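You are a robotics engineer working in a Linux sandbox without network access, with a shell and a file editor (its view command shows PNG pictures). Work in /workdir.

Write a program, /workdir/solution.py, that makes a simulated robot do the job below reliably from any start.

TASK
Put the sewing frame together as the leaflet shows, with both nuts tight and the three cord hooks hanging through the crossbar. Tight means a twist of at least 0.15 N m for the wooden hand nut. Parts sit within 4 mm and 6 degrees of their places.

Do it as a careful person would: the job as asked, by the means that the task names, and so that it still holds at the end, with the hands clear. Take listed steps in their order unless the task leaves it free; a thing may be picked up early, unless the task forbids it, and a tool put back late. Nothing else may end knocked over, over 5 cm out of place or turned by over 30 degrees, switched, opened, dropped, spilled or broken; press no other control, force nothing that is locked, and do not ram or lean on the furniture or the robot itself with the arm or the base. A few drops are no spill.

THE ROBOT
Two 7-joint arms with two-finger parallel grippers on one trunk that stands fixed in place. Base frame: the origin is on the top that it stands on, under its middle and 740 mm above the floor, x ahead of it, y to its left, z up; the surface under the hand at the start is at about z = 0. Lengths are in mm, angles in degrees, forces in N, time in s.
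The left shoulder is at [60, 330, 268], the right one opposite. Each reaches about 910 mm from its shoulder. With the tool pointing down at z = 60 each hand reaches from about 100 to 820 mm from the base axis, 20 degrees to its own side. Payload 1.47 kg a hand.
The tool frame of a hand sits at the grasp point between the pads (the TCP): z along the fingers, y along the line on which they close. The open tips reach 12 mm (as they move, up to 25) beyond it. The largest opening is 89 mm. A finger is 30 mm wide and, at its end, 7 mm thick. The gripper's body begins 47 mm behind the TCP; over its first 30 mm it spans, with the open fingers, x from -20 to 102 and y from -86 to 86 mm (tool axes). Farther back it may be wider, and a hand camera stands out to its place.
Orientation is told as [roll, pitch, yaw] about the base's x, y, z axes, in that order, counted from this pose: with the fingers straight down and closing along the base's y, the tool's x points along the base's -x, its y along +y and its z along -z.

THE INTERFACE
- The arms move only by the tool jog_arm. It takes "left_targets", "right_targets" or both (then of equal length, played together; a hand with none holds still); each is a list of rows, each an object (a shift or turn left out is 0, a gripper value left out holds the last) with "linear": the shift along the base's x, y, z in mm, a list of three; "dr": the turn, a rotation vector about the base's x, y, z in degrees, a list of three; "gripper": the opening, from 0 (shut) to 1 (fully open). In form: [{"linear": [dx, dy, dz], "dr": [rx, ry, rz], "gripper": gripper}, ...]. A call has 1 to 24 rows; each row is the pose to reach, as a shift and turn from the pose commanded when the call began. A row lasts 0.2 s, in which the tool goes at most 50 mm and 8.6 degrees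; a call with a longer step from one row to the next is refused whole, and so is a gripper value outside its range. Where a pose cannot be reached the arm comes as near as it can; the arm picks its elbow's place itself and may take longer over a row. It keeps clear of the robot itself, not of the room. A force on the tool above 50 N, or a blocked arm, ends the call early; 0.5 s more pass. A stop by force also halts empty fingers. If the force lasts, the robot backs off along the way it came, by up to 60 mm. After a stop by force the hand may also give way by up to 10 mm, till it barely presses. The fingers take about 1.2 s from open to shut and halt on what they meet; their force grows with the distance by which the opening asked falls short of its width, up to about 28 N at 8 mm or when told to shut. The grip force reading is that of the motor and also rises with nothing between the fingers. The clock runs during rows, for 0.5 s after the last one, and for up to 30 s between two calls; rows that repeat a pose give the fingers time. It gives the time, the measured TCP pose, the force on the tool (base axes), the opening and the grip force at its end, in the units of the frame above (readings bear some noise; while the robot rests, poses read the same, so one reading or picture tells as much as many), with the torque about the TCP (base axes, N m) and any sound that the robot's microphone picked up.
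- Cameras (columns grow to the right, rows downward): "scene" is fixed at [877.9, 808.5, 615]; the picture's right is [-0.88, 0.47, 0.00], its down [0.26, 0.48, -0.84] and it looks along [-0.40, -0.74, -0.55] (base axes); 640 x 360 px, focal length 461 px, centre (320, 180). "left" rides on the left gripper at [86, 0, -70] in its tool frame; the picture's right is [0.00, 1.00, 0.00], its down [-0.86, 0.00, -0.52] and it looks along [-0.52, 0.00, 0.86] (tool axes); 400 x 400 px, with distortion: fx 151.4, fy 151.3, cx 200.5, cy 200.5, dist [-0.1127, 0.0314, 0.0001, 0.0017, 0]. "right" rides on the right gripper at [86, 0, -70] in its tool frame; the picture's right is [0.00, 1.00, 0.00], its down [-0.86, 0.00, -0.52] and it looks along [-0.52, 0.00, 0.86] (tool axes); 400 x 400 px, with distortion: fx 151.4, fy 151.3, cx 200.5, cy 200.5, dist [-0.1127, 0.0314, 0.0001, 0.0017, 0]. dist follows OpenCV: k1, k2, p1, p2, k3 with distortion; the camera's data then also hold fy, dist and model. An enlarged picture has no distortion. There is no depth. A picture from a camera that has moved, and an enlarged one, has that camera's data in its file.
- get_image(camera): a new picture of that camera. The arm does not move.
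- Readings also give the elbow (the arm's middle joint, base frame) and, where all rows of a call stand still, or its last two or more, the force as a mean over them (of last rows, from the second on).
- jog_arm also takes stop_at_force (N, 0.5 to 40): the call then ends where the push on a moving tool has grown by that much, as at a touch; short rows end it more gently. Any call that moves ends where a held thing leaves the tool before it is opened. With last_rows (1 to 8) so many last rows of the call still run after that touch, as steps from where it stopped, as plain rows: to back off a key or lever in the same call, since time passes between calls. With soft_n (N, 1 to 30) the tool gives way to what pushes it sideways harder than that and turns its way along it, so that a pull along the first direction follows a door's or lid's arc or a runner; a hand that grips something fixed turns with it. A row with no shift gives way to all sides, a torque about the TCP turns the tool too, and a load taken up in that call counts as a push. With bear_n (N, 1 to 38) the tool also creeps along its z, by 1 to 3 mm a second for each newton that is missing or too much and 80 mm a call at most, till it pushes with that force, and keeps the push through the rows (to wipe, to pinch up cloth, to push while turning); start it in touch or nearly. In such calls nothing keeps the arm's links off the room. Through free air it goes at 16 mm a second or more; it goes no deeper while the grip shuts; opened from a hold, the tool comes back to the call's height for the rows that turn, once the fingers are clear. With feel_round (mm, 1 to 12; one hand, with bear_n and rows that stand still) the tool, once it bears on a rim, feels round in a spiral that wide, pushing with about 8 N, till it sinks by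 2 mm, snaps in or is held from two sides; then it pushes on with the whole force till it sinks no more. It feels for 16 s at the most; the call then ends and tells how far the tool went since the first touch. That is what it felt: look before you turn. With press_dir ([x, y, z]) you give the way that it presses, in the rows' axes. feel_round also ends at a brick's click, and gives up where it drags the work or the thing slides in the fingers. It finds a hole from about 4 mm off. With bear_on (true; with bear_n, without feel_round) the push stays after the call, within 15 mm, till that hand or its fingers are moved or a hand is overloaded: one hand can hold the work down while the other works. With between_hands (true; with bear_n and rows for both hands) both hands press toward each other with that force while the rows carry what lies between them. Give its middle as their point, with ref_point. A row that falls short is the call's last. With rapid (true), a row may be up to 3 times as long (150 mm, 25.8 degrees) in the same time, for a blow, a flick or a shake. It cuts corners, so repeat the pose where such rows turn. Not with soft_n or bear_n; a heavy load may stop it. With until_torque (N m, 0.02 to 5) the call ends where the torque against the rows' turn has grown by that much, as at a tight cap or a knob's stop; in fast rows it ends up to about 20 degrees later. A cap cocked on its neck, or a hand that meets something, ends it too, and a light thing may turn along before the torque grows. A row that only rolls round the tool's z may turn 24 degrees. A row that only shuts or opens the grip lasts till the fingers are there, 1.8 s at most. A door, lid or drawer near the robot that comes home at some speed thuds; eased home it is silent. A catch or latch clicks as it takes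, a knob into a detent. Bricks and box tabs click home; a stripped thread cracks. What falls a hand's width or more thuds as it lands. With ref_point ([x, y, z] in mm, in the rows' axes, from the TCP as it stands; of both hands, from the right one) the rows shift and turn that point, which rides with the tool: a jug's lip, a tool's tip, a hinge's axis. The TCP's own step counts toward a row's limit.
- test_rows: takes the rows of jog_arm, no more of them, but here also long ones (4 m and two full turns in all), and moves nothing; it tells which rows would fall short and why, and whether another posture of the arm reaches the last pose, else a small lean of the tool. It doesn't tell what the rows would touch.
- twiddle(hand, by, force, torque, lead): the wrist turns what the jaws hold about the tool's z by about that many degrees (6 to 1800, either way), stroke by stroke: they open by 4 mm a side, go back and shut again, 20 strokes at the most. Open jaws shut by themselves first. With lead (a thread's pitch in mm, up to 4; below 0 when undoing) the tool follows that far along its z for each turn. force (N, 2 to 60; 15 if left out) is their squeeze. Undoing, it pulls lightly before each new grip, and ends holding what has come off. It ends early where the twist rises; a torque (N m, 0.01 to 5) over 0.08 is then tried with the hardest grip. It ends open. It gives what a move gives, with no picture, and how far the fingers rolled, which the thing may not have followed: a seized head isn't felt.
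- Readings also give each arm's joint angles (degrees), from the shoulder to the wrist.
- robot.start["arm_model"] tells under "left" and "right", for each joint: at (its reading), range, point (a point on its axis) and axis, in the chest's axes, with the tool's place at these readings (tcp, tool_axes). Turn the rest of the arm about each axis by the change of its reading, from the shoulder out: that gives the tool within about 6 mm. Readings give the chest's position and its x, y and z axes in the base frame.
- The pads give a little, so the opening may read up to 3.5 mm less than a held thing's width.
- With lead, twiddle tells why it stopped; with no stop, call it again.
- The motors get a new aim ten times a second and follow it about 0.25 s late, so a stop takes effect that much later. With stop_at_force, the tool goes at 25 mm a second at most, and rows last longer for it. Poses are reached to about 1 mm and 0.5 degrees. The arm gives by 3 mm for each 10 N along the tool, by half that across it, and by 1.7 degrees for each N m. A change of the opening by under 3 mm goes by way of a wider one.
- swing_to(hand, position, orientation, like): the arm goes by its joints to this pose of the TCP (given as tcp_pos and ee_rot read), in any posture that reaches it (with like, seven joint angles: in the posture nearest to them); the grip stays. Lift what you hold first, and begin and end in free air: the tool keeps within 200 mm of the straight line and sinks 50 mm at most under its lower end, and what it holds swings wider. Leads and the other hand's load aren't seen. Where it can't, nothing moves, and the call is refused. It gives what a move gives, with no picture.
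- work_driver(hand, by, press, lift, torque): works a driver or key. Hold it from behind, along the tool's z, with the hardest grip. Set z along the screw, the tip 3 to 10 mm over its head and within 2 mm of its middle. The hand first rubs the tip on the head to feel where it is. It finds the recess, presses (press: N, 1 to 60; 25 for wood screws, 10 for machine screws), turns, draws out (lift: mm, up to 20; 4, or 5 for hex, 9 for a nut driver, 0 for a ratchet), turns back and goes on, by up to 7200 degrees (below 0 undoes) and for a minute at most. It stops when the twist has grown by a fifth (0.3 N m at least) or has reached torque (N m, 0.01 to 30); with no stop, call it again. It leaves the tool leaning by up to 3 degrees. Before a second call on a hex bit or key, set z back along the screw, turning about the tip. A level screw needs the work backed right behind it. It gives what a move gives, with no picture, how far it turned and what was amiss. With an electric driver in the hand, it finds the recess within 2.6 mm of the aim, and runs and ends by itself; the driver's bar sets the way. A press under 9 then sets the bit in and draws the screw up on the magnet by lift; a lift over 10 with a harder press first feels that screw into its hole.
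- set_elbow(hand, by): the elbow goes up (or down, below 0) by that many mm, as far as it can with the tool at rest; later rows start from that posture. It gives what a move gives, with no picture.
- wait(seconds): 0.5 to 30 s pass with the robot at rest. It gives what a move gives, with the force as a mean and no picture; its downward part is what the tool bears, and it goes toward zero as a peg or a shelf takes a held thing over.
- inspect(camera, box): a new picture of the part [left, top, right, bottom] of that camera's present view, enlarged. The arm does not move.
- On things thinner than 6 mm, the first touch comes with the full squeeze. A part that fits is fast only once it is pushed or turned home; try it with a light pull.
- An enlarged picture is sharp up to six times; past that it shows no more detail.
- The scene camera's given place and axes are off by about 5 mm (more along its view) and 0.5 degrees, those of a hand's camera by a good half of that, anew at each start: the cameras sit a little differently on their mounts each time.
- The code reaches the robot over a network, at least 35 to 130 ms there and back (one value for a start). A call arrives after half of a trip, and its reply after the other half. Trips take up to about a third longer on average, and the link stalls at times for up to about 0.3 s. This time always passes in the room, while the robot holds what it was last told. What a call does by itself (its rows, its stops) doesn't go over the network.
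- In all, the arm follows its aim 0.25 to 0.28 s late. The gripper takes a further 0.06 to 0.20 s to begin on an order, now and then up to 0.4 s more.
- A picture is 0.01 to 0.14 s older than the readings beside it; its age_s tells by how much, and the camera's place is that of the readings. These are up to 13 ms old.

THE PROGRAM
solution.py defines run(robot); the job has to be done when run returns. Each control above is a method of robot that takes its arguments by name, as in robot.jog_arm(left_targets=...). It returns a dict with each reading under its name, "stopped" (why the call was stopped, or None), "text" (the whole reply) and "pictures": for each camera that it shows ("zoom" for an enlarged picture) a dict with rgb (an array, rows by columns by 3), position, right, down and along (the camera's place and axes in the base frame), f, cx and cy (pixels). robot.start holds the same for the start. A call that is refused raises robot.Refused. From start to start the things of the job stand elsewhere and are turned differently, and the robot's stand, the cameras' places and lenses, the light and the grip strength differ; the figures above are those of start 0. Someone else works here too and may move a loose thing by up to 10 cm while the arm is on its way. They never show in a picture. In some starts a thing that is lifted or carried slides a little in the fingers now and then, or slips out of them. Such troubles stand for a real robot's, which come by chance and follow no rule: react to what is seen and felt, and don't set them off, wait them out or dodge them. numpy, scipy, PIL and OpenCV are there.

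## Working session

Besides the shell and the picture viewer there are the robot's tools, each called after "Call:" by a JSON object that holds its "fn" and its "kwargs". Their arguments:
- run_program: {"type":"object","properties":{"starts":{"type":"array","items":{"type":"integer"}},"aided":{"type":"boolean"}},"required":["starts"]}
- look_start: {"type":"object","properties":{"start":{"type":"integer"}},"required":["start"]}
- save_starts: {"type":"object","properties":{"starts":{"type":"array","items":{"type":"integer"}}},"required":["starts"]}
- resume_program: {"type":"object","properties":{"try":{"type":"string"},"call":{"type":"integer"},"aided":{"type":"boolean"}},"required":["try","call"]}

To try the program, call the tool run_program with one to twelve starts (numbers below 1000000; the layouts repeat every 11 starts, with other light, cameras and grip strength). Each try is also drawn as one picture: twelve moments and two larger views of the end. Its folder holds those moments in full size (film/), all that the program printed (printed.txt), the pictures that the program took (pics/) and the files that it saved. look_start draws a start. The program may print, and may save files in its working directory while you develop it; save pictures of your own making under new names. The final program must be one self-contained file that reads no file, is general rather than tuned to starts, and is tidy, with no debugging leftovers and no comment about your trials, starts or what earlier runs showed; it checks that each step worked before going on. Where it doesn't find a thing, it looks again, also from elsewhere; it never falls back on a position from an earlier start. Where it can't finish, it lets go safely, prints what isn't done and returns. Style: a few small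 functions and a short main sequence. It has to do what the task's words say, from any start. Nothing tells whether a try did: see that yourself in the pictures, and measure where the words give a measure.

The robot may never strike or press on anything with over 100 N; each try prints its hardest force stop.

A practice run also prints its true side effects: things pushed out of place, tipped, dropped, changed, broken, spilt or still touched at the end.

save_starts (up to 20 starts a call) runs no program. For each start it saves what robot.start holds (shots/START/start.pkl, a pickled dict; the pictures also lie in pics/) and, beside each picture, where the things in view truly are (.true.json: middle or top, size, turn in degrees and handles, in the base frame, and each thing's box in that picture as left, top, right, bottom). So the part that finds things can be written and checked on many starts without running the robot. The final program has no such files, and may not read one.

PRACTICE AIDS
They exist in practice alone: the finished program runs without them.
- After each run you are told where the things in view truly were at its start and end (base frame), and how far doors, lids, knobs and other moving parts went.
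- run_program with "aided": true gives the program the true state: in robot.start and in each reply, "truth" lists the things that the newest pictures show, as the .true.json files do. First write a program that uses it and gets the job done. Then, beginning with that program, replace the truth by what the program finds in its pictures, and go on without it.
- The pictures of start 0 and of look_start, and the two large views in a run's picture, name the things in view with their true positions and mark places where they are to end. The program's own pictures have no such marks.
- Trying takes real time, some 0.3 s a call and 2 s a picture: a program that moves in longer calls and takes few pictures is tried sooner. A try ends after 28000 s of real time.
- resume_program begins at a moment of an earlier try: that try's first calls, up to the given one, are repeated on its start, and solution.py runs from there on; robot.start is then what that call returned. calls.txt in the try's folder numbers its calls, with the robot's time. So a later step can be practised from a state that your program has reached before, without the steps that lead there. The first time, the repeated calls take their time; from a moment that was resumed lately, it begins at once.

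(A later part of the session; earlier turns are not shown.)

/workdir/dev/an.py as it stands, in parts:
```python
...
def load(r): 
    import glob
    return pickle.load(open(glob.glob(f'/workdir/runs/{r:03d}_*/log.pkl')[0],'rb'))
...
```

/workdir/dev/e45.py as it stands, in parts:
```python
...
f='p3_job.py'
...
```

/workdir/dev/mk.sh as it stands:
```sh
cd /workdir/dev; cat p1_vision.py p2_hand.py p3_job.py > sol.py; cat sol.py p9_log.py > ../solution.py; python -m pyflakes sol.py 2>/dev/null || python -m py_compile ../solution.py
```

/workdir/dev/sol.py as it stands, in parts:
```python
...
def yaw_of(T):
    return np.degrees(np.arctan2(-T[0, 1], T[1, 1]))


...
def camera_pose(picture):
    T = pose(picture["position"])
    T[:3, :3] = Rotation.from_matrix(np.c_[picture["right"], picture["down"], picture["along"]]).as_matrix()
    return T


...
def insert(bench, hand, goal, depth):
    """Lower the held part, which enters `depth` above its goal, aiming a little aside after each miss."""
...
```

```bash
cd /workdir/dev; for s in 0 1 3 4 5 7; do echo "=== $s"; grep -E "TROUBLE|CLOSE|DRAG|PIN|MISS|lowered False|REFUSED" /workdir/runs/045_start$s/trace.txt | cut -c1-190; done; sed -n 112,135p /workdir/runs/045_start1/trace.txt | cut -c1-180
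```

```text
=== 0
 231.1 c124 v45 TROUBLE the collar slipped out of the fingers
 247.6 c133 v49 PIN True collar  [506.2  89.7  12. ] rpy[0. 0. 0.] ->  [506.1  89.8  12. ] rpy[0. 0. 0.] TRUE-est [ 0.9 -0.8  0.5] yaw -48.0 tilt 0
 395.5 c225 v68 TROUBLE the hand nut slipped out of the fingers
 412.6 c234 v72 PIN True hand nut  [490.5  12.1  12. ] rpy[0.  0.  6.9] ->  [490.6  12.5  12. ] rpy[0.  0.  7.3] TRUE-est [ 0.4 -0.5  0. ] yaw 7.0 tilt 0
 630.8 c294 v80 TROUBLE the hand nut slipped out of the fingers
 646.6 c303 v84 PIN True hand nut  [461.5 291.2  12. ] rpy[ 0.   0.  14.8] ->  [461.1 291.4  12. ] rpy[ 0.   0.  14.5] TRUE-est [-0.1 -0.4  0. ] yaw -165.0 tilt 0
=== 1
 199.0 c105 v42 lowered False 27.0 [-0.1 -0.1] from [0.3 0.3]
 224.5 c120 v45 TROUBLE the collar slipped out of the fingers
 239.1 c129 v49 PIN True collar  [497.  -71.3  12. ] rpy[0. 0. 0.] ->  [496.8 -71.2  12. ] rpy[0. 0. 0.] TRUE-est [-0.8  0.2  0.5] yaw -11.0 tilt 180
 379.9 c215 v68 TROUBLE the hand nut slipped out of the fingers
 405.1 c227 v72 PIN True hand nut  [ 591.8 -190.5   12. ] rpy[0.  0.  6.3] ->  [ 591.5 -189.8   12. ] rpy[0.  0.  6.7] TRUE-est [-0.5 -0.2  0. ] yaw 67.0 tilt 0
 628.9 c290 v80 TROUBLE the hand nut slipped out of the fingers
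 636.5 c297 v83 TROUBLE the hand nut does not sit in its place
 653.4 c306 v87 PIN True hand nut  [500.5  37.8  12. ] rpy[0.  0.  7.7] ->  [501.4  37.8  12. ] rpy[0.  0.  7.4] TRUE-est [-0.4  0.2  0. ] yaw 7.0 tilt 0
 669.6 c313 v89 CLOSE False left hand nut w 52.5 F [-0.5, 0.9, 0.7] [-0.3 -1.3  3.4 -0.5 -0.2 -0.5]
 681.8 c321 v91 CLOSE False left hand nut w 44.2 F [-1.0, 1.1, 2.4] [ 0.6 -0.7  4.3 -0.6 -0.1 -0.5]
 685.0 c324 v92 DRAG hand nut  [501.5  37.8  12. ] rpy[0.  0.  7.3]
 716.3 c338 v96 PIN True hand nut  [502.6  96.8  12. ] rpy[0.  0.  0.6] ->  [502.6  96.8  12. ] rpy[0.  0.  0.9] TRUE-est [-0.6  0.2  0. ] yaw 1.0 tilt 0
=== 3
 150.6 c70 v35 lowered False 26.7 [-0.3  0.3] from [-0.3  0.2]
 233.8 c122 v45 TROUBLE the collar slipped out of the fingers
 249.4 c131 v49 PIN True collar  [ 503.3 -123.4   12. ] rpy[0. 0. 0.] ->  [ 503.1 -123.6   12. ] rpy[0. 0. 0.] TRUE-est [-0.1 -1.4  0.5] yaw 1.0 tilt 0
 403.2 c219 v68 TROUBLE the hand nut slipped out of the fingers
 421.6 c228 v72 PIN True hand nut L [488.5  46.4  12. ] rpy[  0.    0.  170.8] -> L [487.9  46.9  12. ] rpy[  0.    0.  171.1] TRUE-est [-0.9 -0.9  0. ] yaw 81.0 tilt 90
 428.6 c230 v73 DRAG hand nut L [488.2  46.8  12. ] rpy[  0.    0.  170.7]
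 462.7 c245 v77 PIN True hand nut  [492.3  69.9  12. ] rpy[ 0.   0.  51.1] ->  [491.7  70.1  12. ] rpy[ 0.   0.  51.1] TRUE-est [-0.7 -1.1  0. ] yaw -249.0 tilt 180
 695.4 c314 v85 TROUBLE the hand nut slipped out of the fingers
 712.3 c323 v89 PIN True hand nut L [405.  305.7  12. ] rpy[ 0.   0.  20.8] -> L [404.3 306.1  12. ] rpy[ 0.   0.  21.9] TRUE-est [-0.3 -1.1 -0. ] yaw -68.0 tilt 90
 717.5 c325 v90 DRAG hand nut L [404.1 306.3  12. ] rpy[ 0.   0.  21.5]
 753.4 c339 v94 PIN True hand nut  [412.3 283.1  12. ] rpy[ 0.   0.  15.9] ->  [412.  283.1  12. ] rpy[ 0.   0.  15.6] TRUE-est [-1.  -1.1  0. ] yaw -105.0 tilt 180
=== 4
 218.0 c108 v45 TROUBLE the collar slipped out of the fingers
 233.2 c117 v49 PIN True collar  [ 503.4 -127.4   12. ] rpy[0. 0. 0.] ->  [ 503.5 -127.5   12. ] rpy[0. 0. 0.] TRUE-est [-0.5 -0.5  0.5] yaw 1.0 tilt 0
 387.0 c201 v68 TROUBLE the hand nut slipped out of the fingers
 412.8 c212 v72 PIN True hand nut  [512.3 -25.1  12. ] rpy[ 0.   0.  13.9] ->  [512.2 -25.1  12. ] rpy[ 0.   0.  13.7] TRUE-est [-0.2 -0.9  0. ] yaw 14.0 tilt 0
 643.7 c275 v80 TROUBLE the hand nut slipped out of the fingers
 651.7 c282 v83 TROUBLE the hand nut does not sit in its place
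 668.9 c291 v87 PIN True hand nut L [581.3 207.7  12. ] rpy[  0.    0.  106.9] -> L [580.7 207.9  12. ] rpy[  0.   0. 107.] TRUE-est [-0.7  0.1  0. ] yaw -70.0 tilt 90
 676.4 c293 v88 DRAG hand nut L [580.4 207.8  12. ] rpy[  0.   0. 107.]
 706.0 c307 v92 PIN True hand nut L [579.6 200.4  12. ] rpy[  0.    0.  106.9] -> L [579.4 200.7  12. ] rpy[  0.   0. 107.] TRUE-est [-0.4 -0.7  0. ] yaw -58.0 tilt 90
 713.7 c309 v93 DRAG hand nut L [579.4 200.7  12. ] rpy[  0.    0.  106.9]
 744.7 c323 v97 PIN True hand nut  [575.1 186.9  12. ] rpy[ 0.   0.  14.3] -> L [575.8 189.6  12. ] rpy[  0.    0.  106.5] TRUE-est [-0.8 -0.6  0. ] yaw -58.0 tilt 90
 752.2 c325 v98 DRAG hand nut L [575.6 189.6  12. ] rpy[  0.    0.  106.6]
 787.5 c339 v102 PIN True hand nut  [559.2 182.3  12. ] rpy[ 0.   0.  50.7] ->  [559.2 182.3  12. ] rpy[ 0.   0.  50.6] TRUE-est [-1.2 -0.3  0. ] yaw -69.0 tilt 180
=== 5
 217.1 c115 v45 TROUBLE the collar slipped out of the fingers
 232.4 c124 v49 PIN True collar  [506.8 -99.2  12. ] rpy[0. 0. 0.] ->  [507.1 -99.   12. ] rpy[0. 0. 0.] TRUE-est [-0.1  1.   0.5] yaw 0.0 tilt 180
 348.9 c197 v68 MISS l hand nut 10 [452.4 131.7  12. ] -0.1
 350.6 c199 v69 MISS l hand nut 15 [452.4 131.7  12. ] -0.1
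 368.5 c207 v73 PIN True hand nut  [498.   71.2  12. ] rpy[0.  0.  2.3] ->  [497.8  71.3  12. ] rpy[0.  0.  2.6] TRUE-est [0.2 0.7 0. ] yaw 3.0 tilt 0
 407.0 c223 v75 TROUBLE the hand nut slipped out of the fingers
 414.4 c230 v78 TROUBLE the hand nut does not sit in its place
 440.0 c242 v82 PIN True hand nut  [ 506.4 -133.1   12. ] rpy[0.  0.  4.4] ->  [ 509.4 -135.5   16.2] rpy[ -8.  -11.8   3.3] TRUE-est [0.3 1.5 0. ] yaw 63.0 tilt 15
 666.8 c309 v90 TROUBLE the hand nut slipped out of the fingers
 683.0 c318 v94 PIN True hand nut  [510.2 105.9  12. ] rpy[ 0.   0.  53.5] ->  [510.1 105.9  12. ] rpy[ 0.   0.  54.6] TRUE-est [-0.1  0.1  0. ] yaw -6.0 tilt 0
=== 7
 216.8 c115 v45 TROUBLE the collar slipped out of the fingers
 232.6 c124 v49 PIN True collar  [ 498.8 -129.1   12. ] rpy[0. 0. 0.] ->  [ 499.  -129.2   12. ] rpy[0. 0. 0.] TRUE-est [-1.   0.2  0.5] yaw 50.0 tilt 180
 366.7 c202 v68 TROUBLE the hand nut slipped out of the fingers
 391.5 c213 v72 PIN True hand nut  [ 497.2 -136.3   12. ] rpy[ 0.   0.  -1.2] ->  [ 496.8 -136.    12. ] rpy[0. 0. 0.] TRUE-est [-0.8 -0.   0. ] yaw 0.0 tilt 0
 615.2 c280 v80 TROUBLE the hand nut slipped out of the fingers
 669.6 c313 v89 CLOSE False left hand nut w 52.5 F [-0.5, 0.9, 0.7] [-0.3 -1.3  3.4 -0.5 -0.2 -0.5]
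 672.8 c316 v90 sight l hand nut 15 [501.6  37.8  12. ] 7.4
 680.0 c320 v91 sight l hand nut 10 [501.5  37.7  12. ] 7.5
 681.8 c321 v91    . jog l [6] [505.7, 38.0, 45.6] F [-1.0, 1.1, 2.4]  
 681.8 c321 v91 CLOSE False left hand nut w 44.2 F [-1.0, 1.1, 2.4] [ 0.6 -0.7  4.3 -0.6 -0.1 -0.5]
 685.0 c324 v92 sight l hand nut 15 [501.5  37.8  12. ] 7.3
 685.0 c324 v92 DRAG hand nut  [501.5  37.8  12. ] rpy[0.  0.  7.3]
 700.7 c330 v92 SEARCH hand nut [501.6  79.8  12. ] rpy[0.  0.  7.3]
 716.3 c338 v96 PIN True hand nut  [502.6  96.8  12. ] rpy[0.  0.  0.6] ->  [502.6  96.8  12. ] rpy[0.  0.  0.9] TRUE-est [-0.6  0.2  0. ] yaw 1.0 tilt 0
 724.0 c340 v97 sight l hand nut 15 [502.4  96.7  12. ] 1.0
 728.1 c344 v98 sight l hand nut 10 [502.6  96.8  12. ] 0.8
 735.9 c349 v99 sight l frame bed 8 [398.7 -73.   12. ] 0.1
 735.9 c350 v100 grasp hand nut 0.76 moved [-1.   0.   1.   0.  -1.5 -0.2] w 33.6 yaw 0.5 TRUE-est [0.5 0.2 0.8] yaw 1.0 tilt 0
 735.9 c351 v101 tip 112.0 lean [ 0.3  0.1 -0. ]
 745.7 c356 v101    . jog l [5] [432.8, 39.2, 246.8] F [-0.8, -0.8, 0.1]  
 745.7 c356 v101 lowered True -1.0 [-0.3 -0.2] from [0.2 0.2]
 900.0 c381 v101    . twi l [180, 1.75, 0.05] [432.3, 40.5, 235.5] F [0.0, -0.4, -0.7] T [0.0, -0.04, -0.01] w 51.1 the twist at the wrist rose to the torque asked for {'fingers ro
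 910.1 c384 v101    . jog l [0.3] [433.0, 39.3, 236.4] F [-0.3, 0.4, 0.2] stopped in row 19 (left hand): the torque grew by the amount asked; the commanded pose is now the measured
 914.0 c388 v102 seat hand nut -0.8 [-0.3 -0.2 -0.8 -0.2 -0.3 46.9] TRUE-est [-0.5  0.   0.3] yaw -13.0 tilt 0
 919.4 c390 v102 end cpu 101.993380505
```

```bash
cd /workdir/dev && sh mk.sh && cp sol.py ../solution.py && awk 'length>120' ../solution.py | wc -l && python -m py_compile ../solution.py && grep -nE "open\(|pickle|truth|_p\(" ../solution.py; md5sum ../solution.py; wc -l ../solution.py; cp ../solution.py clean46.py
```

```text
0
c24290fb80d48e97be574a9d9957f7b7  ../solution.py
1507 ../solution.py
```

Call:
{"fn": "run_program", "kwargs": {"starts": [103,104,105,106,107,108,109,110,111,112,113,114]}}

```text
start 103: the program ran to its end; ended at 922 s after 412 calls; force stops 0; side effects: none; picture: runs/046_start103/film.png
truly, at the start (base frame, mm): upright middle [388.0, -258.0, 121.0], turned 90.0 degrees; upright middle [388.0, -178.0, 121.0], turned 90.0 degrees; collar middle [513.0, -258.0, 18.0], turned 90.0 degrees; collar middle [513.0, -178.0, 18.0], turned 90.0 degrees; crossbar middle [538.0, 27.0, 27.0], turned 90.0 degrees; cord hook middle [353.0, 227.0, 57.0], turned 90.0 degrees; cord hook middle [353.0, 272.0, 57.0], turned 90.0 degrees; cord hook middle [353.0, 317.0, 57.0], turned 90.0 degrees; fence strip middle [538.0, 272.0, 23.0], turned 90.0 degrees; wooden hand nut middle [453.0, 232.0, 20.0], turned 90.0 degrees; wooden hand nut middle [453.0, 312.0, 20.0], turned 90.0 degrees; frame bed middle [398.0, 27.0, 30.0], turned 90.0 degrees; leaflet middle [173.0, 7.0, 133.0], turned 91.0 degrees; green work board middle [448.0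, 27.0, 38.0], turned 90.0 degrees
truly, at the end (base frame, mm): upright middle [433.0, -85.0, 125.0], turned 89.0 degrees; upright middle [433.0, 139.0, 125.0], turned 88.0 degrees; collar middle [433.0, -84.0, 188.0], turned 89.0 degrees; collar middle [433.0, 140.0, 188.0], turned 90.0 degrees; crossbar middle [433.0, 27.0, 201.0], turned 90.0 degrees; cord hook middle [434.0, -23.0, 189.0], turned 90.0 degrees; cord hook middle [434.0, 27.0, 189.0], turned 90.0 degrees; cord hook middle [434.0, 77.0, 189.0], turned 90.0 degrees; fence strip middle [433.0, 27.0, 50.0], turned 90.0 degrees; wooden hand nut middle [433.0, -85.0, 216.0], turned 135.0 degrees; wooden hand nut middle [433.0, 139.0, 216.0], turned 76.0 degrees; blue paste cloth middle [267.0, 670.0, 27.0]

start 104: the program ran to its end; ended at 980 s after 452 calls; force stops 0; side effects: none; picture: runs/046_start104/film.png
truly, at the start (base frame, mm): upright middle [388.0, -358.0, 121.0], turned 90.0 degrees; upright middle [388.0, -278.0, 121.0], turned 90.0 degrees; collar middle [513.0, -358.0, 18.0], turned 90.0 degrees; collar middle [513.0, -278.0, 18.0], turned 90.0 degrees; crossbar middle [538.0, -73.0, 27.0], turned 90.0 degrees; cord hook middle [353.0, 127.0, 57.0], turned 90.0 degrees; cord hook middle [353.0, 172.0, 57.0], turned 90.0 degrees; cord hook middle [353.0, 217.0, 57.0], turned 90.0 degrees; fence strip middle [538.0, 172.0, 23.0], turned 90.0 degrees; wooden hand nut middle [453.0, 132.0, 20.0], turned 90.0 degrees; wooden hand nut middle [453.0, 212.0, 20.0], turned 90.0 degrees; frame bed middle [398.0, -73.0, 30.0], turned 90.0 degrees; leaflet middle [185.0, 45.0, 133.0], turned 90.0 degrees; green work board middle [448.0, -73.0, 38.0], turned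 90.0 degrees
truly, at the end (base frame, mm): upright middle [433.0, -185.0, 125.0], turned 89.0 degrees; upright middle [433.0, 39.0, 125.0], turned 88.0 degrees; collar middle [433.0, -185.0, 188.0], turned 77.0 degrees; collar middle [433.0, 38.0, 188.0], turned 90.0 degrees; crossbar middle [433.0, -73.0, 201.0], turned 90.0 degrees; cord hook middle [434.0, -123.0, 189.0], turned 90.0 degrees; cord hook middle [433.0, -73.0, 189.0], turned 90.0 degrees; cord hook middle [434.0, -21.0, 189.0], turned 90.0 degrees; fence strip middle [433.0, -72.0, 50.0], turned 90.0 degrees; wooden hand nut middle [433.0, -185.0, 216.0], turned 76.0 degrees; wooden hand nut middle [433.0, 39.0, 216.0], turned 75.0 degrees; blue paste cloth middle [268.0, 570.0, 27.0]; rag tray middle [163.0, 582.0, 7.0], turned 90.0 degrees; frame bed middle [398.0, -73.0, 30.0], turned 90.0 degrees
Trying again: the hand nut slipped out of the fingers.

start 105: the program ran to its end; ended at 875 s after 368 calls; force stops 0; side effects: none; picture: runs/046_start105/film.png
truly, at the start (base frame, mm): upright middle [388.0, -258.0, 121.0], turned 90.0 degrees; upright middle [388.0, -178.0, 121.0], turned 90.0 degrees; collar middle [513.0, -258.0, 18.0], turned 90.0 degrees; collar middle [513.0, -178.0, 18.0], turned 90.0 degrees; crossbar middle [538.0, 27.0, 27.0], turned 90.0 degrees; cord hook middle [353.0, 227.0, 57.0], turned 90.0 degrees; cord hook middle [353.0, 272.0, 57.0], turned 90.0 degrees; cord hook middle [353.0, 317.0, 57.0], turned 90.0 degrees; fence strip middle [538.0, 272.0, 23.0], turned 90.0 degrees; wooden hand nut middle [453.0, 232.0, 20.0], turned 90.0 degrees; wooden hand nut middle [453.0, 312.0, 20.0], turned 90.0 degrees; frame bed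 middle [398.0, 27.0, 30.0], turned 90.0 degrees; leaflet middle [168.0, 15.0, 133.0], turned 93.0 degrees; green work board middle [448.0, 27.0, 38.0], turned 90.0 degrees
truly, at the end (base frame, mm): upright middle [433.0, -85.0, 125.0], turned 89.0 degrees; upright middle [433.0, 139.0, 125.0], turned 88.0 degrees; collar middle [433.0, -85.0, 188.0], turned 88.0 degrees; collar middle [433.0, 138.0, 188.0], turned 89.0 degrees; crossbar middle [433.0, 27.0, 201.0], turned 90.0 degrees; cord hook middle [434.0, -24.0, 189.0], turned 90.0 degrees; cord hook middle [434.0, 27.0, 189.0], turned 89.0 degrees; cord hook middle [434.0, 78.0, 189.0], turned 90.0 degrees; fence strip middle [433.0, 27.0, 50.0], turned 90.0 degrees; wooden hand nut middle [433.0, -85.0, 216.0], turned 17.0 degrees; wooden hand nut middle [433.0, 139.0, 216.0], turned 76.0 degrees; blue paste cloth middle [268.0, 670.0, 27.0]

start 106: the program ran to its end; ended at 941 s after 423 calls; force stops 0; side effects: none; picture: runs/046_start106/film.png
truly, at the start (base frame, mm): upright middle [388.0, -358.0, 121.0], turned 90.0 degrees; upright middle [388.0, -278.0, 121.0], turned 90.0 degrees; collar middle [513.0, -358.0, 18.0], turned 90.0 degrees; collar middle [513.0, -278.0, 18.0], turned 90.0 degrees; crossbar middle [538.0, -73.0, 27.0], turned 90.0 degrees; cord hook middle [353.0, 127.0, 57.0], turned 90.0 degrees; cord hook middle [353.0, 172.0, 57.0], turned 90.0 degrees; cord hook middle [353.0, 217.0, 57.0], turned 90.0 degrees; fence strip middle [538.0, 172.0, 23.0], turned 90.0 degrees; wooden hand nut middle [453.0, 132.0, 20.0], turned 90.0 degrees; wooden hand nut middle [453.0, 212.0, 20.0], turned 90.0 degrees; leaflet middle [161.0, 40.0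, 133.0], turned 89.0 degrees; frame bed middle [398.0, -73.0, 30.0], turned 90.0 degrees; green work board middle [448.0, -73.0, 38.0], turned 90.0 degrees
truly, at the end (base frame, mm): upright middle [433.0, -185.0, 125.0], turned 89.0 degrees; upright middle [433.0, 39.0, 125.0], turned 89.0 degrees; collar middle [433.0, -184.0, 188.0], turned 88.0 degrees; collar middle [433.0, 38.0, 188.0], turned 89.0 degrees; crossbar middle [434.0, -73.0, 201.0], turned 90.0 degrees; cord hook middle [434.0, -124.0, 189.0], turned 90.0 degrees; cord hook middle [435.0, -73.0, 189.0], turned 90.0 degrees; cord hook middle [434.0, -23.0, 189.0], turned 90.0 degrees; fence strip middle [433.0, -73.0, 50.0], turned 90.0 degrees; wooden hand nut middle [433.0, -185.0, 216.0], turned 77.0 degrees; wooden hand nut middle [433.0, 39.0, 216.0], turned 77.0 degrees; blue paste cloth middle [268.0, 570.0, 27.0]; rag tray middle [163.0, 582.0, 7.0], turned 90.0 degrees

start 107: the program ran to its end; ended at 1058 s after 466 calls; force stops 0; side effects: none; picture: runs/046_start107/film.png
truly, at the start (base frame, mm): upright middle [388.0, -358.0, 121.0], turned 90.0 degrees; upright middle [388.0, -278.0, 121.0], turned 90.0 degrees; collar middle [513.0, -358.0, 18.0], turned 90.0 degrees; collar middle [513.0, -278.0, 18.0], turned 90.0 degrees; crossbar middle [538.0, -73.0, 27.0], turned 90.0 degrees; cord hook middle [353.0, 127.0, 57.0], turned 90.0 degrees; cord hook middle [353.0, 172.0, 57.0], turned 90.0 degrees; cord hook middle [353.0, 217.0, 57.0], turned 90.0 degrees; fence strip middle [538.0, 172.0, 23.0], turned 90.0 degrees; wooden hand nut middle [453.0, 132.0, 20.0], turned 90.0 degrees; wooden hand nut middle [453.0, 212.0, 20.0], turned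 90.0 degrees; leaflet middle [159.0, -23.0, 133.0], turned 90.0 degrees; frame bed middle [398.0, -73.0, 30.0], turned 90.0 degrees; green work board middle [448.0, -73.0, 38.0], turned 90.0 degrees
truly, at the end (base frame, mm): upright middle [433.0, -185.0, 125.0], turned 89.0 degrees; upright middle [433.0, 39.0, 125.0], turned 89.0 degrees; collar middle [434.0, -185.0, 188.0], turned 95.0 degrees; collar middle [433.0, 39.0, 188.0], turned 92.0 degrees; crossbar middle [433.0, -73.0, 201.0], turned 90.0 degrees; cord hook middle [432.0, -121.0, 189.0], turned 92.0 degrees; cord hook middle [434.0, -73.0, 189.0], turned 90.0 degrees; cord hook middle [434.0, -22.0, 189.0], turned 90.0 degrees; fence strip middle [433.0, -73.0, 50.0], turned 90.0 degrees; wooden hand nut middle [433.0, -185.0, 216.0], turned 136.0 degrees; wooden hand nut middle [433.0, 39.0, 216.0], turned 75.0 degrees; blue paste cloth middle [267.0, 570.0, 27.0]; rag tray middle [163.0, 582.0, 7.0], turned 90.0 degrees
Trying again: the cord hook slipped out of the fingers.

start 108: the program ran to its end; ended at 932 s after 400 calls; force stops 0; side effects: none; picture: runs/046_start108/film.png
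truly, at the start (base frame, mm): upright middle [388.0, -258.0, 121.0], turned 90.0 degrees; upright middle [388.0, -178.0, 121.0], turned 90.0 degrees; collar middle [513.0, -258.0, 18.0], turned 90.0 degrees; collar middle [513.0, -178.0, 18.0], turned 90.0 degrees; crossbar middle [538.0, 27.0, 27.0], turned 90.0 degrees; cord hook middle [353.0, 227.0, 57.0], turned 90.0 degrees; cord hook middle [353.0, 272.0, 57.0], turned 90.0 degrees; cord hook middle [353.0, 317.0, 57.0], turned 90.0 degrees; fence strip middle [538.0, 272.0, 23.0], turned 90.0 degrees; wooden hand nut middle [453.0, 232.0, 20.0], turned 90.0 degrees; wooden hand nut middle [453.0, 312.0, 20.0], turned 90.0 degrees; frame bed middle [398.0, 27.0, 30.0], turned 90.0 degrees; leaflet middle [181.0, 45.0, 133.0], turned 90.0 degrees; green work board middle [448.0, 27.0, 38.0], turned 90.0 degrees
truly, at the end (base frame, mm): upright middle [433.0, -85.0, 125.0], turned 89.0 degrees; upright middle [433.0, 139.0, 125.0], turned 88.0 degrees; collar middle [433.0, -84.0, 188.0], turned 87.0 degrees; collar middle [433.0, 138.0, 188.0], turned 90.0 degrees; crossbar middle [433.0, 27.0, 201.0], turned 90.0 degrees; cord hook middle [433.0, -23.0, 189.0], turned 90.0 degrees; cord hook middle [434.0, 27.0, 189.0], turned 90.0 degrees; cord hook middle [433.0, 77.0, 189.0], turned 90.0 degrees; fence strip middle [433.0, 28.0, 50.0], turned 90.0 degrees; wooden hand nut middle [433.0, -85.0, 216.0], turned 135.0 degrees; wooden hand nut middle [433.0, 139.0, 216.0], turned 76.0 degrees; blue paste cloth middle [267.0, 670.0, 27.0]

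start 109: the program ran to its end; ended at 1033 s after 472 calls; force stops 0; side effects: none; picture: runs/046_start109/film.png
truly, at the start (base frame, mm): upright middle [388.0, -158.0, 121.0], turned 90.0 degrees; upright middle [388.0, -78.0, 121.0], turned 90.0 degrees; collar middle [513.0, -158.0, 18.0], turned 90.0 degrees; collar middle [513.0, -78.0, 18.0], turned 90.0 degrees; crossbar middle [538.0, 127.0, 27.0], turned 90.0 degrees; cord hook middle [353.0, 327.0, 57.0], turned 90.0 degrees; cord hook middle [353.0, 372.0, 57.0], turned 90.0 degrees; cord hook middle [353.0, 417.0, 57.0], turned 90.0 degrees; fence strip middle [538.0, 372.0, 23.0], turned 90.0 degrees; wooden hand nut middle [453.0, 332.0, 20.0], turned 90.0 degrees; wooden hand nut middle [453.0, 412.0, 20.0], turned 90.0 degrees; leaflet middle [174.0, 23.0, 133.0], turned 91.0 degrees; frame bed middle [398.0, 127.0, 30.0], turned 90.0 degrees; green work board middle [448.0, 127.0, 38.0], turned 90.0 degrees
truly, at the end (base frame, mm): upright middle [433.0, 15.0, 125.0], turned 89.0 degrees; upright middle [433.0, 239.0, 125.0], turned 88.0 degrees; collar middle [433.0, 16.0, 188.0], turned 99.0 degrees; collar middle [433.0, 239.0, 188.0], turned 98.0 degrees; crossbar middle [433.0, 127.0, 201.0], turned 90.0 degrees; cord hook middle [433.0, 77.0, 189.0], turned 91.0 degrees; cord hook middle [434.0, 128.0, 189.0], turned 90.0 degrees; cord hook middle [433.0, 177.0, 189.0], turned 90.0 degrees; fence strip middle [433.0, 128.0, 50.0], turned 90.0 degrees; wooden hand nut middle [433.0, 15.0, 216.0], turned 135.0 degrees; wooden hand nut middle [433.0, 239.0, 216.0], turned 76.0 degrees; frame bed middle [398.0, 127.0, 30.0], turned 90.0 degrees; green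 work board middle [448.0, 127.0, 38.0], turned 90.0 degrees
Trying again: the fence strip does not go into its place.
Trying again: the crossbar slipped out of the fingers.

start 110: the program ran to its end; ended at 962 s after 410 calls; force stops 0; side effects: none; picture: runs/046_start110/film.png
truly, at the start (base frame, mm): upright middle [388.0, -158.0, 121.0], turned 90.0 degrees; upright middle [388.0, -78.0, 121.0], turned 90.0 degrees; collar middle [513.0, -158.0, 18.0], turned 90.0 degrees; collar middle [513.0, -78.0, 18.0], turned 90.0 degrees; crossbar middle [538.0, 127.0, 27.0], turned 90.0 degrees; cord hook middle [353.0, 327.0, 57.0], turned 90.0 degrees; cord hook middle [353.0, 372.0, 57.0], turned 90.0 degrees; cord hook middle [353.0, 417.0, 57.0], turned 90.0 degrees; fence strip middle [538.0, 372.0, 23.0], turned 90.0 degrees; wooden hand nut middle [453.0, 332.0, 20.0], turned 90.0 degrees; wooden hand nut middle [453.0, 412.0, 20.0], turned 90.0 degrees; frame bed middle [398.0, 127.0, 30.0], turned 90.0 degrees; green work board middle [448.0, 127.0, 38.0], turned 90.0 degrees; leaflet middle [180.0, 4.0, 133.0], turned 90.0 degrees
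truly, at the end (base frame, mm): upright middle [433.0, 15.0, 125.0], turned 89.0 degrees; upright middle [433.0, 239.0, 125.0], turned 88.0 degrees; collar middle [433.0, 14.0, 188.0], turned 92.0 degrees; collar middle [433.0, 238.0, 188.0], turned 90.0 degrees; crossbar middle [433.0, 126.0, 201.0], turned 90.0 degrees; cord hook middle [434.0, 76.0, 189.0], turned 90.0 degrees; cord hook middle [433.0, 127.0, 189.0], turned 90.0 degrees; cord hook middle [433.0, 177.0, 189.0], turned 90.0 degrees; fence strip middle [433.0, 126.0, 50.0], turned 90.0 degrees; wooden hand nut middle [433.0, 15.0, 216.0], turned 76.0 degrees; wooden hand nut middle [433.0, 239.0, 216.0], turned 76.0 degrees; frame bed middle [398.0, 127.0, 30.0], turned 90.0 degrees; green work board middle [448.0, 127.0, 38.0], turned 90.0 degrees

start 111: the program ran to its end; ended at 3351 s after 839 calls; force stops 0; side effects: sewing bar on the floor; sewing leaflet is still touched; picture: runs/046_start111/film.png
truly, at the start (base frame, mm): upright middle [388.0, -358.0, 121.0], turned 90.0 degrees; upright middle [388.0, -278.0, 121.0], turned 90.0 degrees; collar middle [513.0, -358.0, 18.0], turned 90.0 degrees; collar middle [513.0, -278.0, 18.0], turned 90.0 degrees; crossbar middle [538.0, -73.0, 27.0], turned 90.0 degrees; cord hook middle [353.0, 127.0, 57.0], turned 90.0 degrees; cord hook middle [353.0, 172.0, 57.0], turned 90.0 degrees; cord hook middle [353.0, 217.0, 57.0], turned 90.0 degrees; fence strip middle [538.0, 172.0, 23.0], turned 90.0 degrees; wooden hand nut middle [453.0, 132.0, 20.0], turned 90.0 degrees; wooden hand nut middle [453.0, 212.0, 20.0], turned 90.0 degrees; leaflet middle [171.0, 26.0, 133.0], turned 90.0 degrees; frame bed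 middle [398.0, -73.0, 30.0], turned 90.0 degrees; green work board middle [448.0, -73.0, 38.0], turned 90.0 degrees
truly, at the end (base frame, mm): upright middle [433.0, -185.0, 125.0], turned 90.0 degrees; upright middle [433.0, 39.0, 125.0], turned 90.0 degrees; collar middle [434.0, -185.0, 189.0], turned 90.0 degrees; collar middle [433.0, 39.0, 189.0], turned 90.0 degrees; crossbar middle [711.0, -78.0, -733.0], turned 57.0 degrees; cord hook middle [353.0, 127.0, 57.0], turned 90.0 degrees; cord hook middle [353.0, 172.0, 57.0], turned 90.0 degrees; cord hook middle [353.0, 217.0, 57.0], turned 90.0 degrees; fence strip middle [433.0, -73.0, 50.0], turned 90.0 degrees; wooden hand nut middle [453.0, 132.0, 20.0], turned 90.0 degrees; wooden hand nut middle [453.0, 212.0, 20.0], turned 90.0 degrees
Trying again: the crossbar slipped out of the fingers.
Trying again: the crossbar is nowhere to be seen.
Trying again: the crossbar is nowhere to be seen.
Trying again: the crossbar could not be gripped.
Trying again: the crossbar is nowhere to be seen.
Trying again: the left hand did not get there: stopped in row 6 (left hand): the arm was blocked (upper arm on something outside); the commanded pose is now the measured one.
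Trying again: the left hand did not get there: stopped in row 2 (left hand): the arm was blocked (upper arm on something outside); the commanded pose is now the measured one.
Giving up: the crossbar could not be put in its place. Not done: crossbar, hand nut, hand nut, cord hook, cord hook, cord hook

start 112: the program ran to its end; ended at 973 s after 418 calls; force stops 0; side effects: none; picture: runs/046_start112/film.png
truly, at the start (base frame, mm): upright middle [388.0, -258.0, 121.0], turned 90.0 degrees; upright middle [388.0, -178.0, 121.0], turned 90.0 degrees; collar middle [513.0, -258.0, 18.0], turned 90.0 degrees; collar middle [513.0, -178.0, 18.0], turned 90.0 degrees; crossbar middle [538.0, 27.0, 27.0], turned 90.0 degrees; cord hook middle [353.0, 227.0, 57.0], turned 90.0 degrees; cord hook middle [353.0, 272.0, 57.0], turned 90.0 degrees; cord hook middle [353.0, 317.0, 57.0], turned 90.0 degrees; fence strip middle [538.0, 272.0, 23.0], turned 90.0 degrees; wooden hand nut middle [453.0, 232.0, 20.0], turned 90.0 degrees; wooden hand nut middle [453.0, 312.0, 20.0], turned 90.0 degrees; frame bed middle [398.0, 27.0, 30.0], turned 90.0 degrees; leaflet middle [171.0, 10.0, 133.0], turned 87.0 degrees; green work board middle [448.0, 27.0, 38.0], turned 90.0 degrees
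truly, at the end (base frame, mm): upright middle [433.0, -85.0, 125.0], turned 89.0 degrees; upright middle [433.0, 139.0, 125.0], turned 88.0 degrees; collar middle [433.0, -85.0, 188.0], turned 88.0 degrees; collar middle [433.0, 138.0, 188.0], turned 84.0 degrees; crossbar middle [433.0, 27.0, 201.0], turned 90.0 degrees; cord hook middle [433.0, -23.0, 189.0], turned 90.0 degrees; cord hook middle [434.0, 27.0, 189.0], turned 90.0 degrees; cord hook middle [435.0, 76.0, 189.0], turned 90.0 degrees; fence strip middle [433.0, 27.0, 50.0], turned 90.0 degrees; wooden hand nut middle [433.0, -85.0, 216.0], turned 136.0 degrees; wooden hand nut middle [433.0, 139.0, 216.0], turned 76.0 degrees; blue paste cloth middle [268.0, 670.0, 27.0]
Trying again: the crossbar slipped out of the fingers.

start 113: the program ran to its end; ended at 909 s after 405 calls; force stops 0; side effects: none; picture: runs/046_start113/film.png
truly, at the start (base frame, mm): upright middle [388.0, -258.0, 121.0], turned 90.0 degrees; upright middle [388.0, -178.0, 121.0], turned 90.0 degrees; collar middle [513.0, -258.0, 18.0], turned 90.0 degrees; collar middle [513.0, -178.0, 18.0], turned 90.0 degrees; crossbar middle [538.0, 27.0, 27.0], turned 90.0 degrees; cord hook middle [353.0, 227.0, 57.0], turned 90.0 degrees; cord hook middle [353.0, 272.0, 57.0], turned 90.0 degrees; cord hook middle [353.0, 317.0, 57.0], turned 90.0 degrees; fence strip middle [538.0, 272.0, 23.0], turned 90.0 degrees; wooden hand nut middle [453.0, 232.0, 20.0], turned 90.0 degrees; wooden hand nut middle [453.0, 312.0, 20.0], turned 90.0 degrees; frame bed middle [398.0, 27.0, 30.0], turned 90.0 degrees; green work board middle [448.0, 27.0, 38.0], turned 90.0 degrees; leaflet middle [175.0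, 22.0, 133.0], turned 90.0 degrees
truly, at the end (base frame, mm): upright middle [433.0, -85.0, 125.0], turned 89.0 degrees; upright middle [433.0, 139.0, 125.0], turned 89.0 degrees; collar middle [434.0, -85.0, 188.0], turned 88.0 degrees; collar middle [433.0, 139.0, 188.0], turned 91.0 degrees; crossbar middle [433.0, 27.0, 201.0], turned 90.0 degrees; cord hook middle [433.0, -24.0, 189.0], turned 90.0 degrees; cord hook middle [433.0, 27.0, 189.0], turned 90.0 degrees; cord hook middle [435.0, 77.0, 189.0], turned 90.0 degrees; fence strip middle [433.0, 28.0, 50.0], turned 90.0 degrees; wooden hand nut middle [433.0, -85.0, 216.0], turned 16.0 degrees; wooden hand nut middle [433.0, 139.0, 216.0], turned 75.0 degrees; blue paste cloth middle [267.0, 670.0, 27.0]

start 114: the program ran to its end; ended at 967 s after 414 calls; force stops 0; side effects: none; picture: runs/046_start114/film.png
truly, at the start (base frame, mm): upright middle [388.0, -258.0, 121.0], turned 90.0 degrees; upright middle [388.0, -178.0, 121.0], turned 90.0 degrees; collar middle [513.0, -258.0, 18.0], turned 90.0 degrees; collar middle [513.0, -178.0, 18.0], turned 90.0 degrees; crossbar middle [538.0, 27.0, 27.0], turned 90.0 degrees; cord hook middle [353.0, 227.0, 57.0], turned 90.0 degrees; cord hook middle [353.0, 272.0, 57.0], turned 90.0 degrees; cord hook middle [353.0, 317.0, 57.0], turned 90.0 degrees; fence strip middle [538.0, 272.0, 23.0], turned 90.0 degrees; wooden hand nut middle [453.0, 232.0, 20.0], turned 90.0 degrees; wooden hand nut middle [453.0, 312.0, 20.0], turned 90.0 degrees; frame bed middle [398.0, 27.0, 30.0], turned 90.0 degrees; leaflet middle [173.0, 7.0, 133.0], turned 91.0 degrees; green work board middle [448.0, 27.0, 38.0], turned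 90.0 degrees
truly, at the end (base frame, mm): upright middle [433.0, -85.0, 125.0], turned 89.0 degrees; upright middle [433.0, 139.0, 125.0], turned 88.0 degrees; collar middle [434.0, -84.0, 188.0], turned 87.0 degrees; collar middle [433.0, 139.0, 188.0], turned 92.0 degrees; crossbar middle [433.0, 27.0, 201.0], turned 90.0 degrees; cord hook middle [433.0, -23.0, 189.0], turned 90.0 degrees; cord hook middle [433.0, 27.0, 189.0], turned 90.0 degrees; cord hook middle [433.0, 78.0, 189.0], turned 90.0 degrees; fence strip middle [433.0, 27.0, 50.0], turned 90.0 degrees; wooden hand nut middle [433.0, -85.0, 216.0], turned 76.0 degrees; wooden hand nut middle [433.0, 139.0, 216.0], turned 74.0 degrees; blue paste cloth middle [267.0, 670.0, 27.0]
Trying again: the hand nut slipped out of the fingers.
```

View /workdir/runs/046_start111/film.png

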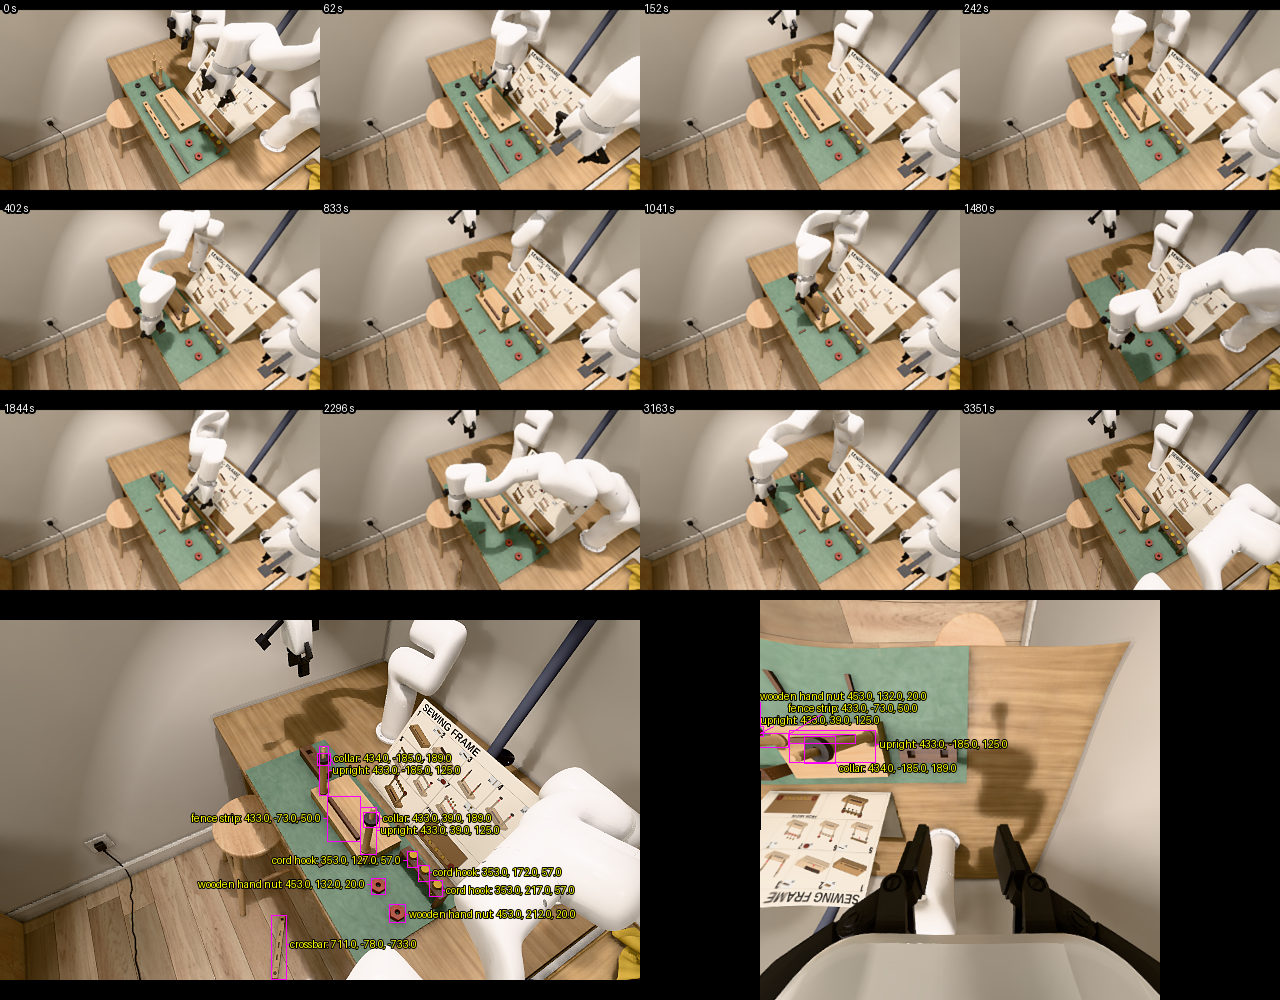

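```bash
cd /workdir/runs/046_start111; ls; ls pics | wc -l; ls pics | tail -5; wc -l calls.txt; sed -n 135,175p calls.txt | cut -c1-220; echo ...; tail -40 calls.txt | cut -c1-220
```

```text
calls.txt
film
film.png
pics
printed.txt
solution.py
748
902_zoom.png
904_zoom.json
904_zoom.png
907_zoom.json
907_zoom.png
839 calls.txt
135 252.4 s jog_arm
136 253.8 s jog_arm
137 258.6 s jog_arm
138 258.7 s inspect
139 259.8 s inspect
140 259.9 s inspect
141 261.3 s jog_arm
142 263.1 s jog_arm
143 265.4 s jog_arm
144 270.0 s jog_arm
145 271.2 s jog_arm
146 272.3 s jog_arm
147 272.4 s inspect
148 277.4 s jog_arm
149 277.4 s inspect
150 279.1 s jog_arm
151 280.6 s jog_arm
152 280.7 s inspect
153 282.4 s jog_arm
154 283.8 s jog_arm
155 287.3 s jog_arm
156 287.4 s inspect
157 288.5 s inspect
158 288.6 s inspect
159 290.1 s jog_arm
160 291.8 s jog_arm
161 294.2 s jog_arm
162 298.7 s jog_arm
163 299.9 s jog_arm
164 301.1 s jog_arm
165 301.1 s inspect
166 305.3 s jog_arm
167 305.4 s inspect
168 308.1 s jog_arm
169 309.6 s jog_arm
170 309.7 s inspect
171 312.7 s jog_arm
172 313.7 s jog_arm
173 314.6 s jog_arm
174 315.6 s jog_arm
175 317.0 s jog_arm
...
800 3169.9 s inspect
801 3191.9 s jog_arm
802 3191.9 s inspect
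803 3195.3 s jog_arm
804 3195.3 s inspect
805 3198.7 s jog_arm
806 3198.8 s inspect
807 3219.8 s jog_arm
808 3219.8 s inspect
809 3235.9 s jog_arm
810 3236.7 s swing_to
811 3240.1 s jog_arm
812 3240.1 s inspect
813 3243.5 s jog_arm
814 3243.6 s inspect
815 3247.0 s jog_arm
816 3247.0 s inspect
817 3267.9 s jog_arm
818 3267.9 s inspect
819 3271.3 s jog_arm
820 3271.3 s inspect
821 3274.8 s jog_arm
822 3274.8 s inspect
823 3297.1 s jog_arm
824 3297.1 s inspect
825 3300.6 s jog_arm
826 3300.6 s inspect
827 3304.0 s jog_arm
828 3304.1 s inspect
829 3322.6 s jog_arm
830 3322.7 s inspect
831 3327.7 s jog_arm
832 3327.8 s inspect
833 3344.2 s jog_arm
834 3344.2 s inspect
835 3345.8 s jog_arm
836 3347.8 s jog_arm
837 3348.8 s jog_arm
838 3349.6 s jog_arm
839 3350.5 s jog_arm
```

View /workdir/runs/046_start114/film.png

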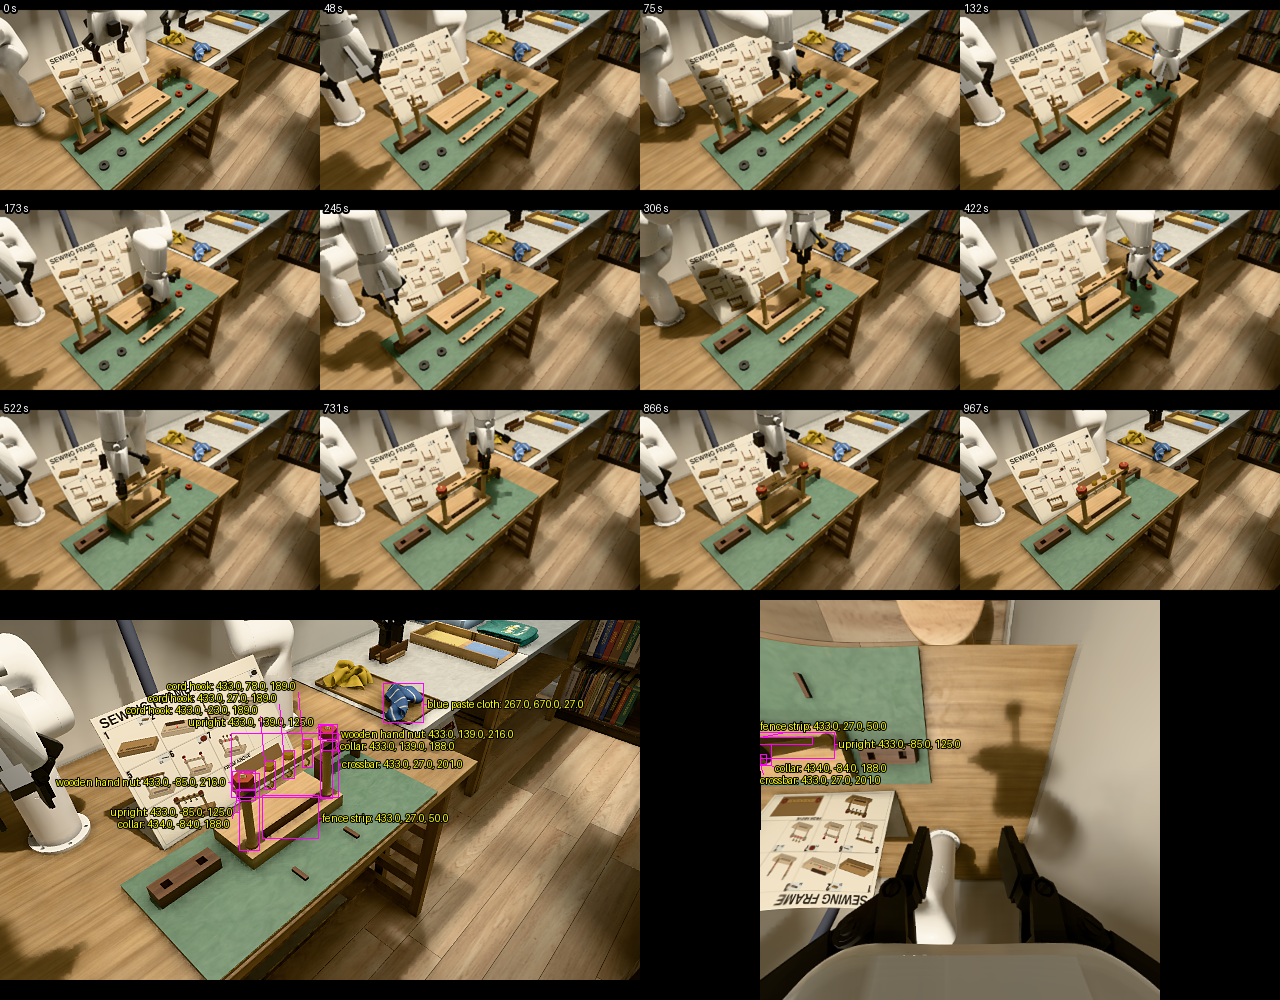

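```bash
cd /workdir/runs/046_start111; sed -n 175,200p calls.txt | tr '\n' ';'; echo; cat pics/907_zoom.json | head -c 900; echo; grep -c swing calls.txt; grep swing calls.txt | tr '\n' ';'; echo; cd /workdir/dev; cat > t54.py <<'E'
import json,glob,numpy as np,sys
sys.path.insert(0,'.')
from sol import *
np.set_printoptions(precision=0,suppress=True)
fs=sorted(glob.glob('/workdir/runs/046_start111/pics/*_zoom.json'))
cam=np.eye(4); cam[:3,:3]=np.array([[0,1,0],[-.8555,0,-.5178],[-.5178,0,.8555]]).T; cam[:3,3]=(86,0,-70)
def show(f):
    j=json.load(open(f)); T=camera_pose(j)@inv(cam); return f"{f.split('/')[-1][:3]}:{T[:3,3]}y{yaw_of(T)%360:.0f}"
print(' '.join(show(f) for f in fs[52:80])); print('...'); print(' '.join(show(f) for f in fs[-36:]))
E
python t54.py
```

```text
175 317.0 s jog_arm;176 319.5 s jog_arm;177 321.1 s jog_arm;178 322.0 s jog_arm;179 325.8 s jog_arm;180 325.9 s inspect;181 341.8 s jog_arm;182 341.9 s inspect;183 345.2 s jog_arm;184 345.3 s inspect;185 348.7 s jog_arm;186 348.7 s inspect;187 373.1 s jog_arm;188 373.1 s inspect;189 376.6 s jog_arm;190 376.6 s inspect;191 380.0 s jog_arm;192 380.0 s inspect;193 402.4 s jog_arm;194 402.5 s inspect;195 405.9 s jog_arm;196 405.9 s inspect;197 409.3 s jog_arm;198 409.4 s inspect;199 430.5 s jog_arm;200 430.6 s inspect;
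{"position": [773.6, 317.9, 227.5], "right": [-0.9404, -0.34, -0.0042], "down": [-0.2936, 0.8056, 0.5146], "along": [-0.1715, 0.4852, -0.8574], "f": 251.9, "cx": 200.5, "cy": 281.8, "age_s": 0.022}
17
3 5.5 s swing_to;4 9.2 s swing_to;36 84.2 s swing_to;72 153.3 s swing_to;288 835.5 s swing_to;309 928.5 s swing_to;413 1446.5 s swing_to;440 1570.8 s swing_to;537 2029.8 s swing_to;617 2323.2 s swing_to;639 2415.6 s swing_to;649 2458.9 s swing_to;677 2585.9 s swing_to;750 2947.8 s swing_to;760 2996.7 s swing_to;782 3103.9 s swing_to;810 3236.7 s swing_to;
168:[435.  39. 302.]y180 169:[435.  39. 302.]y180 177:[434.  39. 264.]y180 179:[ 515. -357.   92.]y180 182:[ 515. -356.   51.]y180 187:[ 435. -184.  302.]y180 188:[ 435. -184.  302.]y180 189:[ 435. -184.  302.]y180 196:[ 436. -185.  264.]y180 199:[539. -72. 104.]y90 202:[538. -72.  63.]y90 213:[507. -73. 281.]y180 216:[606. -50. 155.]y110 218:[607. -49. 155.]y180 220:[606. -50. 155.]y250 223:[606. -95. 156.]y110 225:[606. -96. 155.]y180 227:[606. -94. 156.]y250 230:[606.  39. 135.]y110 232:[606.  40. 135.]y180 234:[607.  41. 136.]y250 237:[606. -17. 148.]y110 239:[605. -16. 147.]y180 241:[606. -16. 147.]y250 244:[ 566. -144.  281.]y180 246:[ 602. -159.  155.]y110 248:[ 602. -159.  155.]y180 250:[ 601. -160.  156.]y250
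...
828:[566.  62. 281.]y180 833:[621. 115. 156.]y110 835:[622. 115. 157.]y180 837:[622. 116. 157.]y250 839:[659.  88. 148.]y110 841:[659.  89. 147.]y180 843:[658.  88. 147.]y250 845:[659. 145. 148.]y110 847:[660. 145. 148.]y180 849:[659. 146. 148.]y250 851:[566. -59. 283.]y180 855:[ 603. -150.  155.]y110 857:[ 602. -150.  155.]y180 859:[ 602. -150.  156.]y250 861:[ 600. -228.  147.]y110 863:[ 601. -228.  147.]y180 865:[ 601. -228.  148.]y250 868:[ 633. -181.  148.]y110 870:[ 634. -181.  147.]y180 872:[ 634. -180.  147.]y250 874:[ 720. -128.  147.]y110 876:[ 720. -128.  147.]y180 878:[ 720. -127.  148.]y250 880:[552.  76. 282.]y180 884:[612. 341. 137.]y110 886:[612. 342. 137.]y180 888:[612. 342. 136.]y250 890:[604. 292. 148.]y110 892:[604. 293. 148.]y180 894:[604. 293. 148.]y250 896:[612. 384. 156.]y110 898:[612. 385. 155.]y180 900:[612. 385. 156.]y250 902:[695. 422.  99.]y270 904:[697. 417. 282.]y180 907:[745. 399. 157.]y110
```

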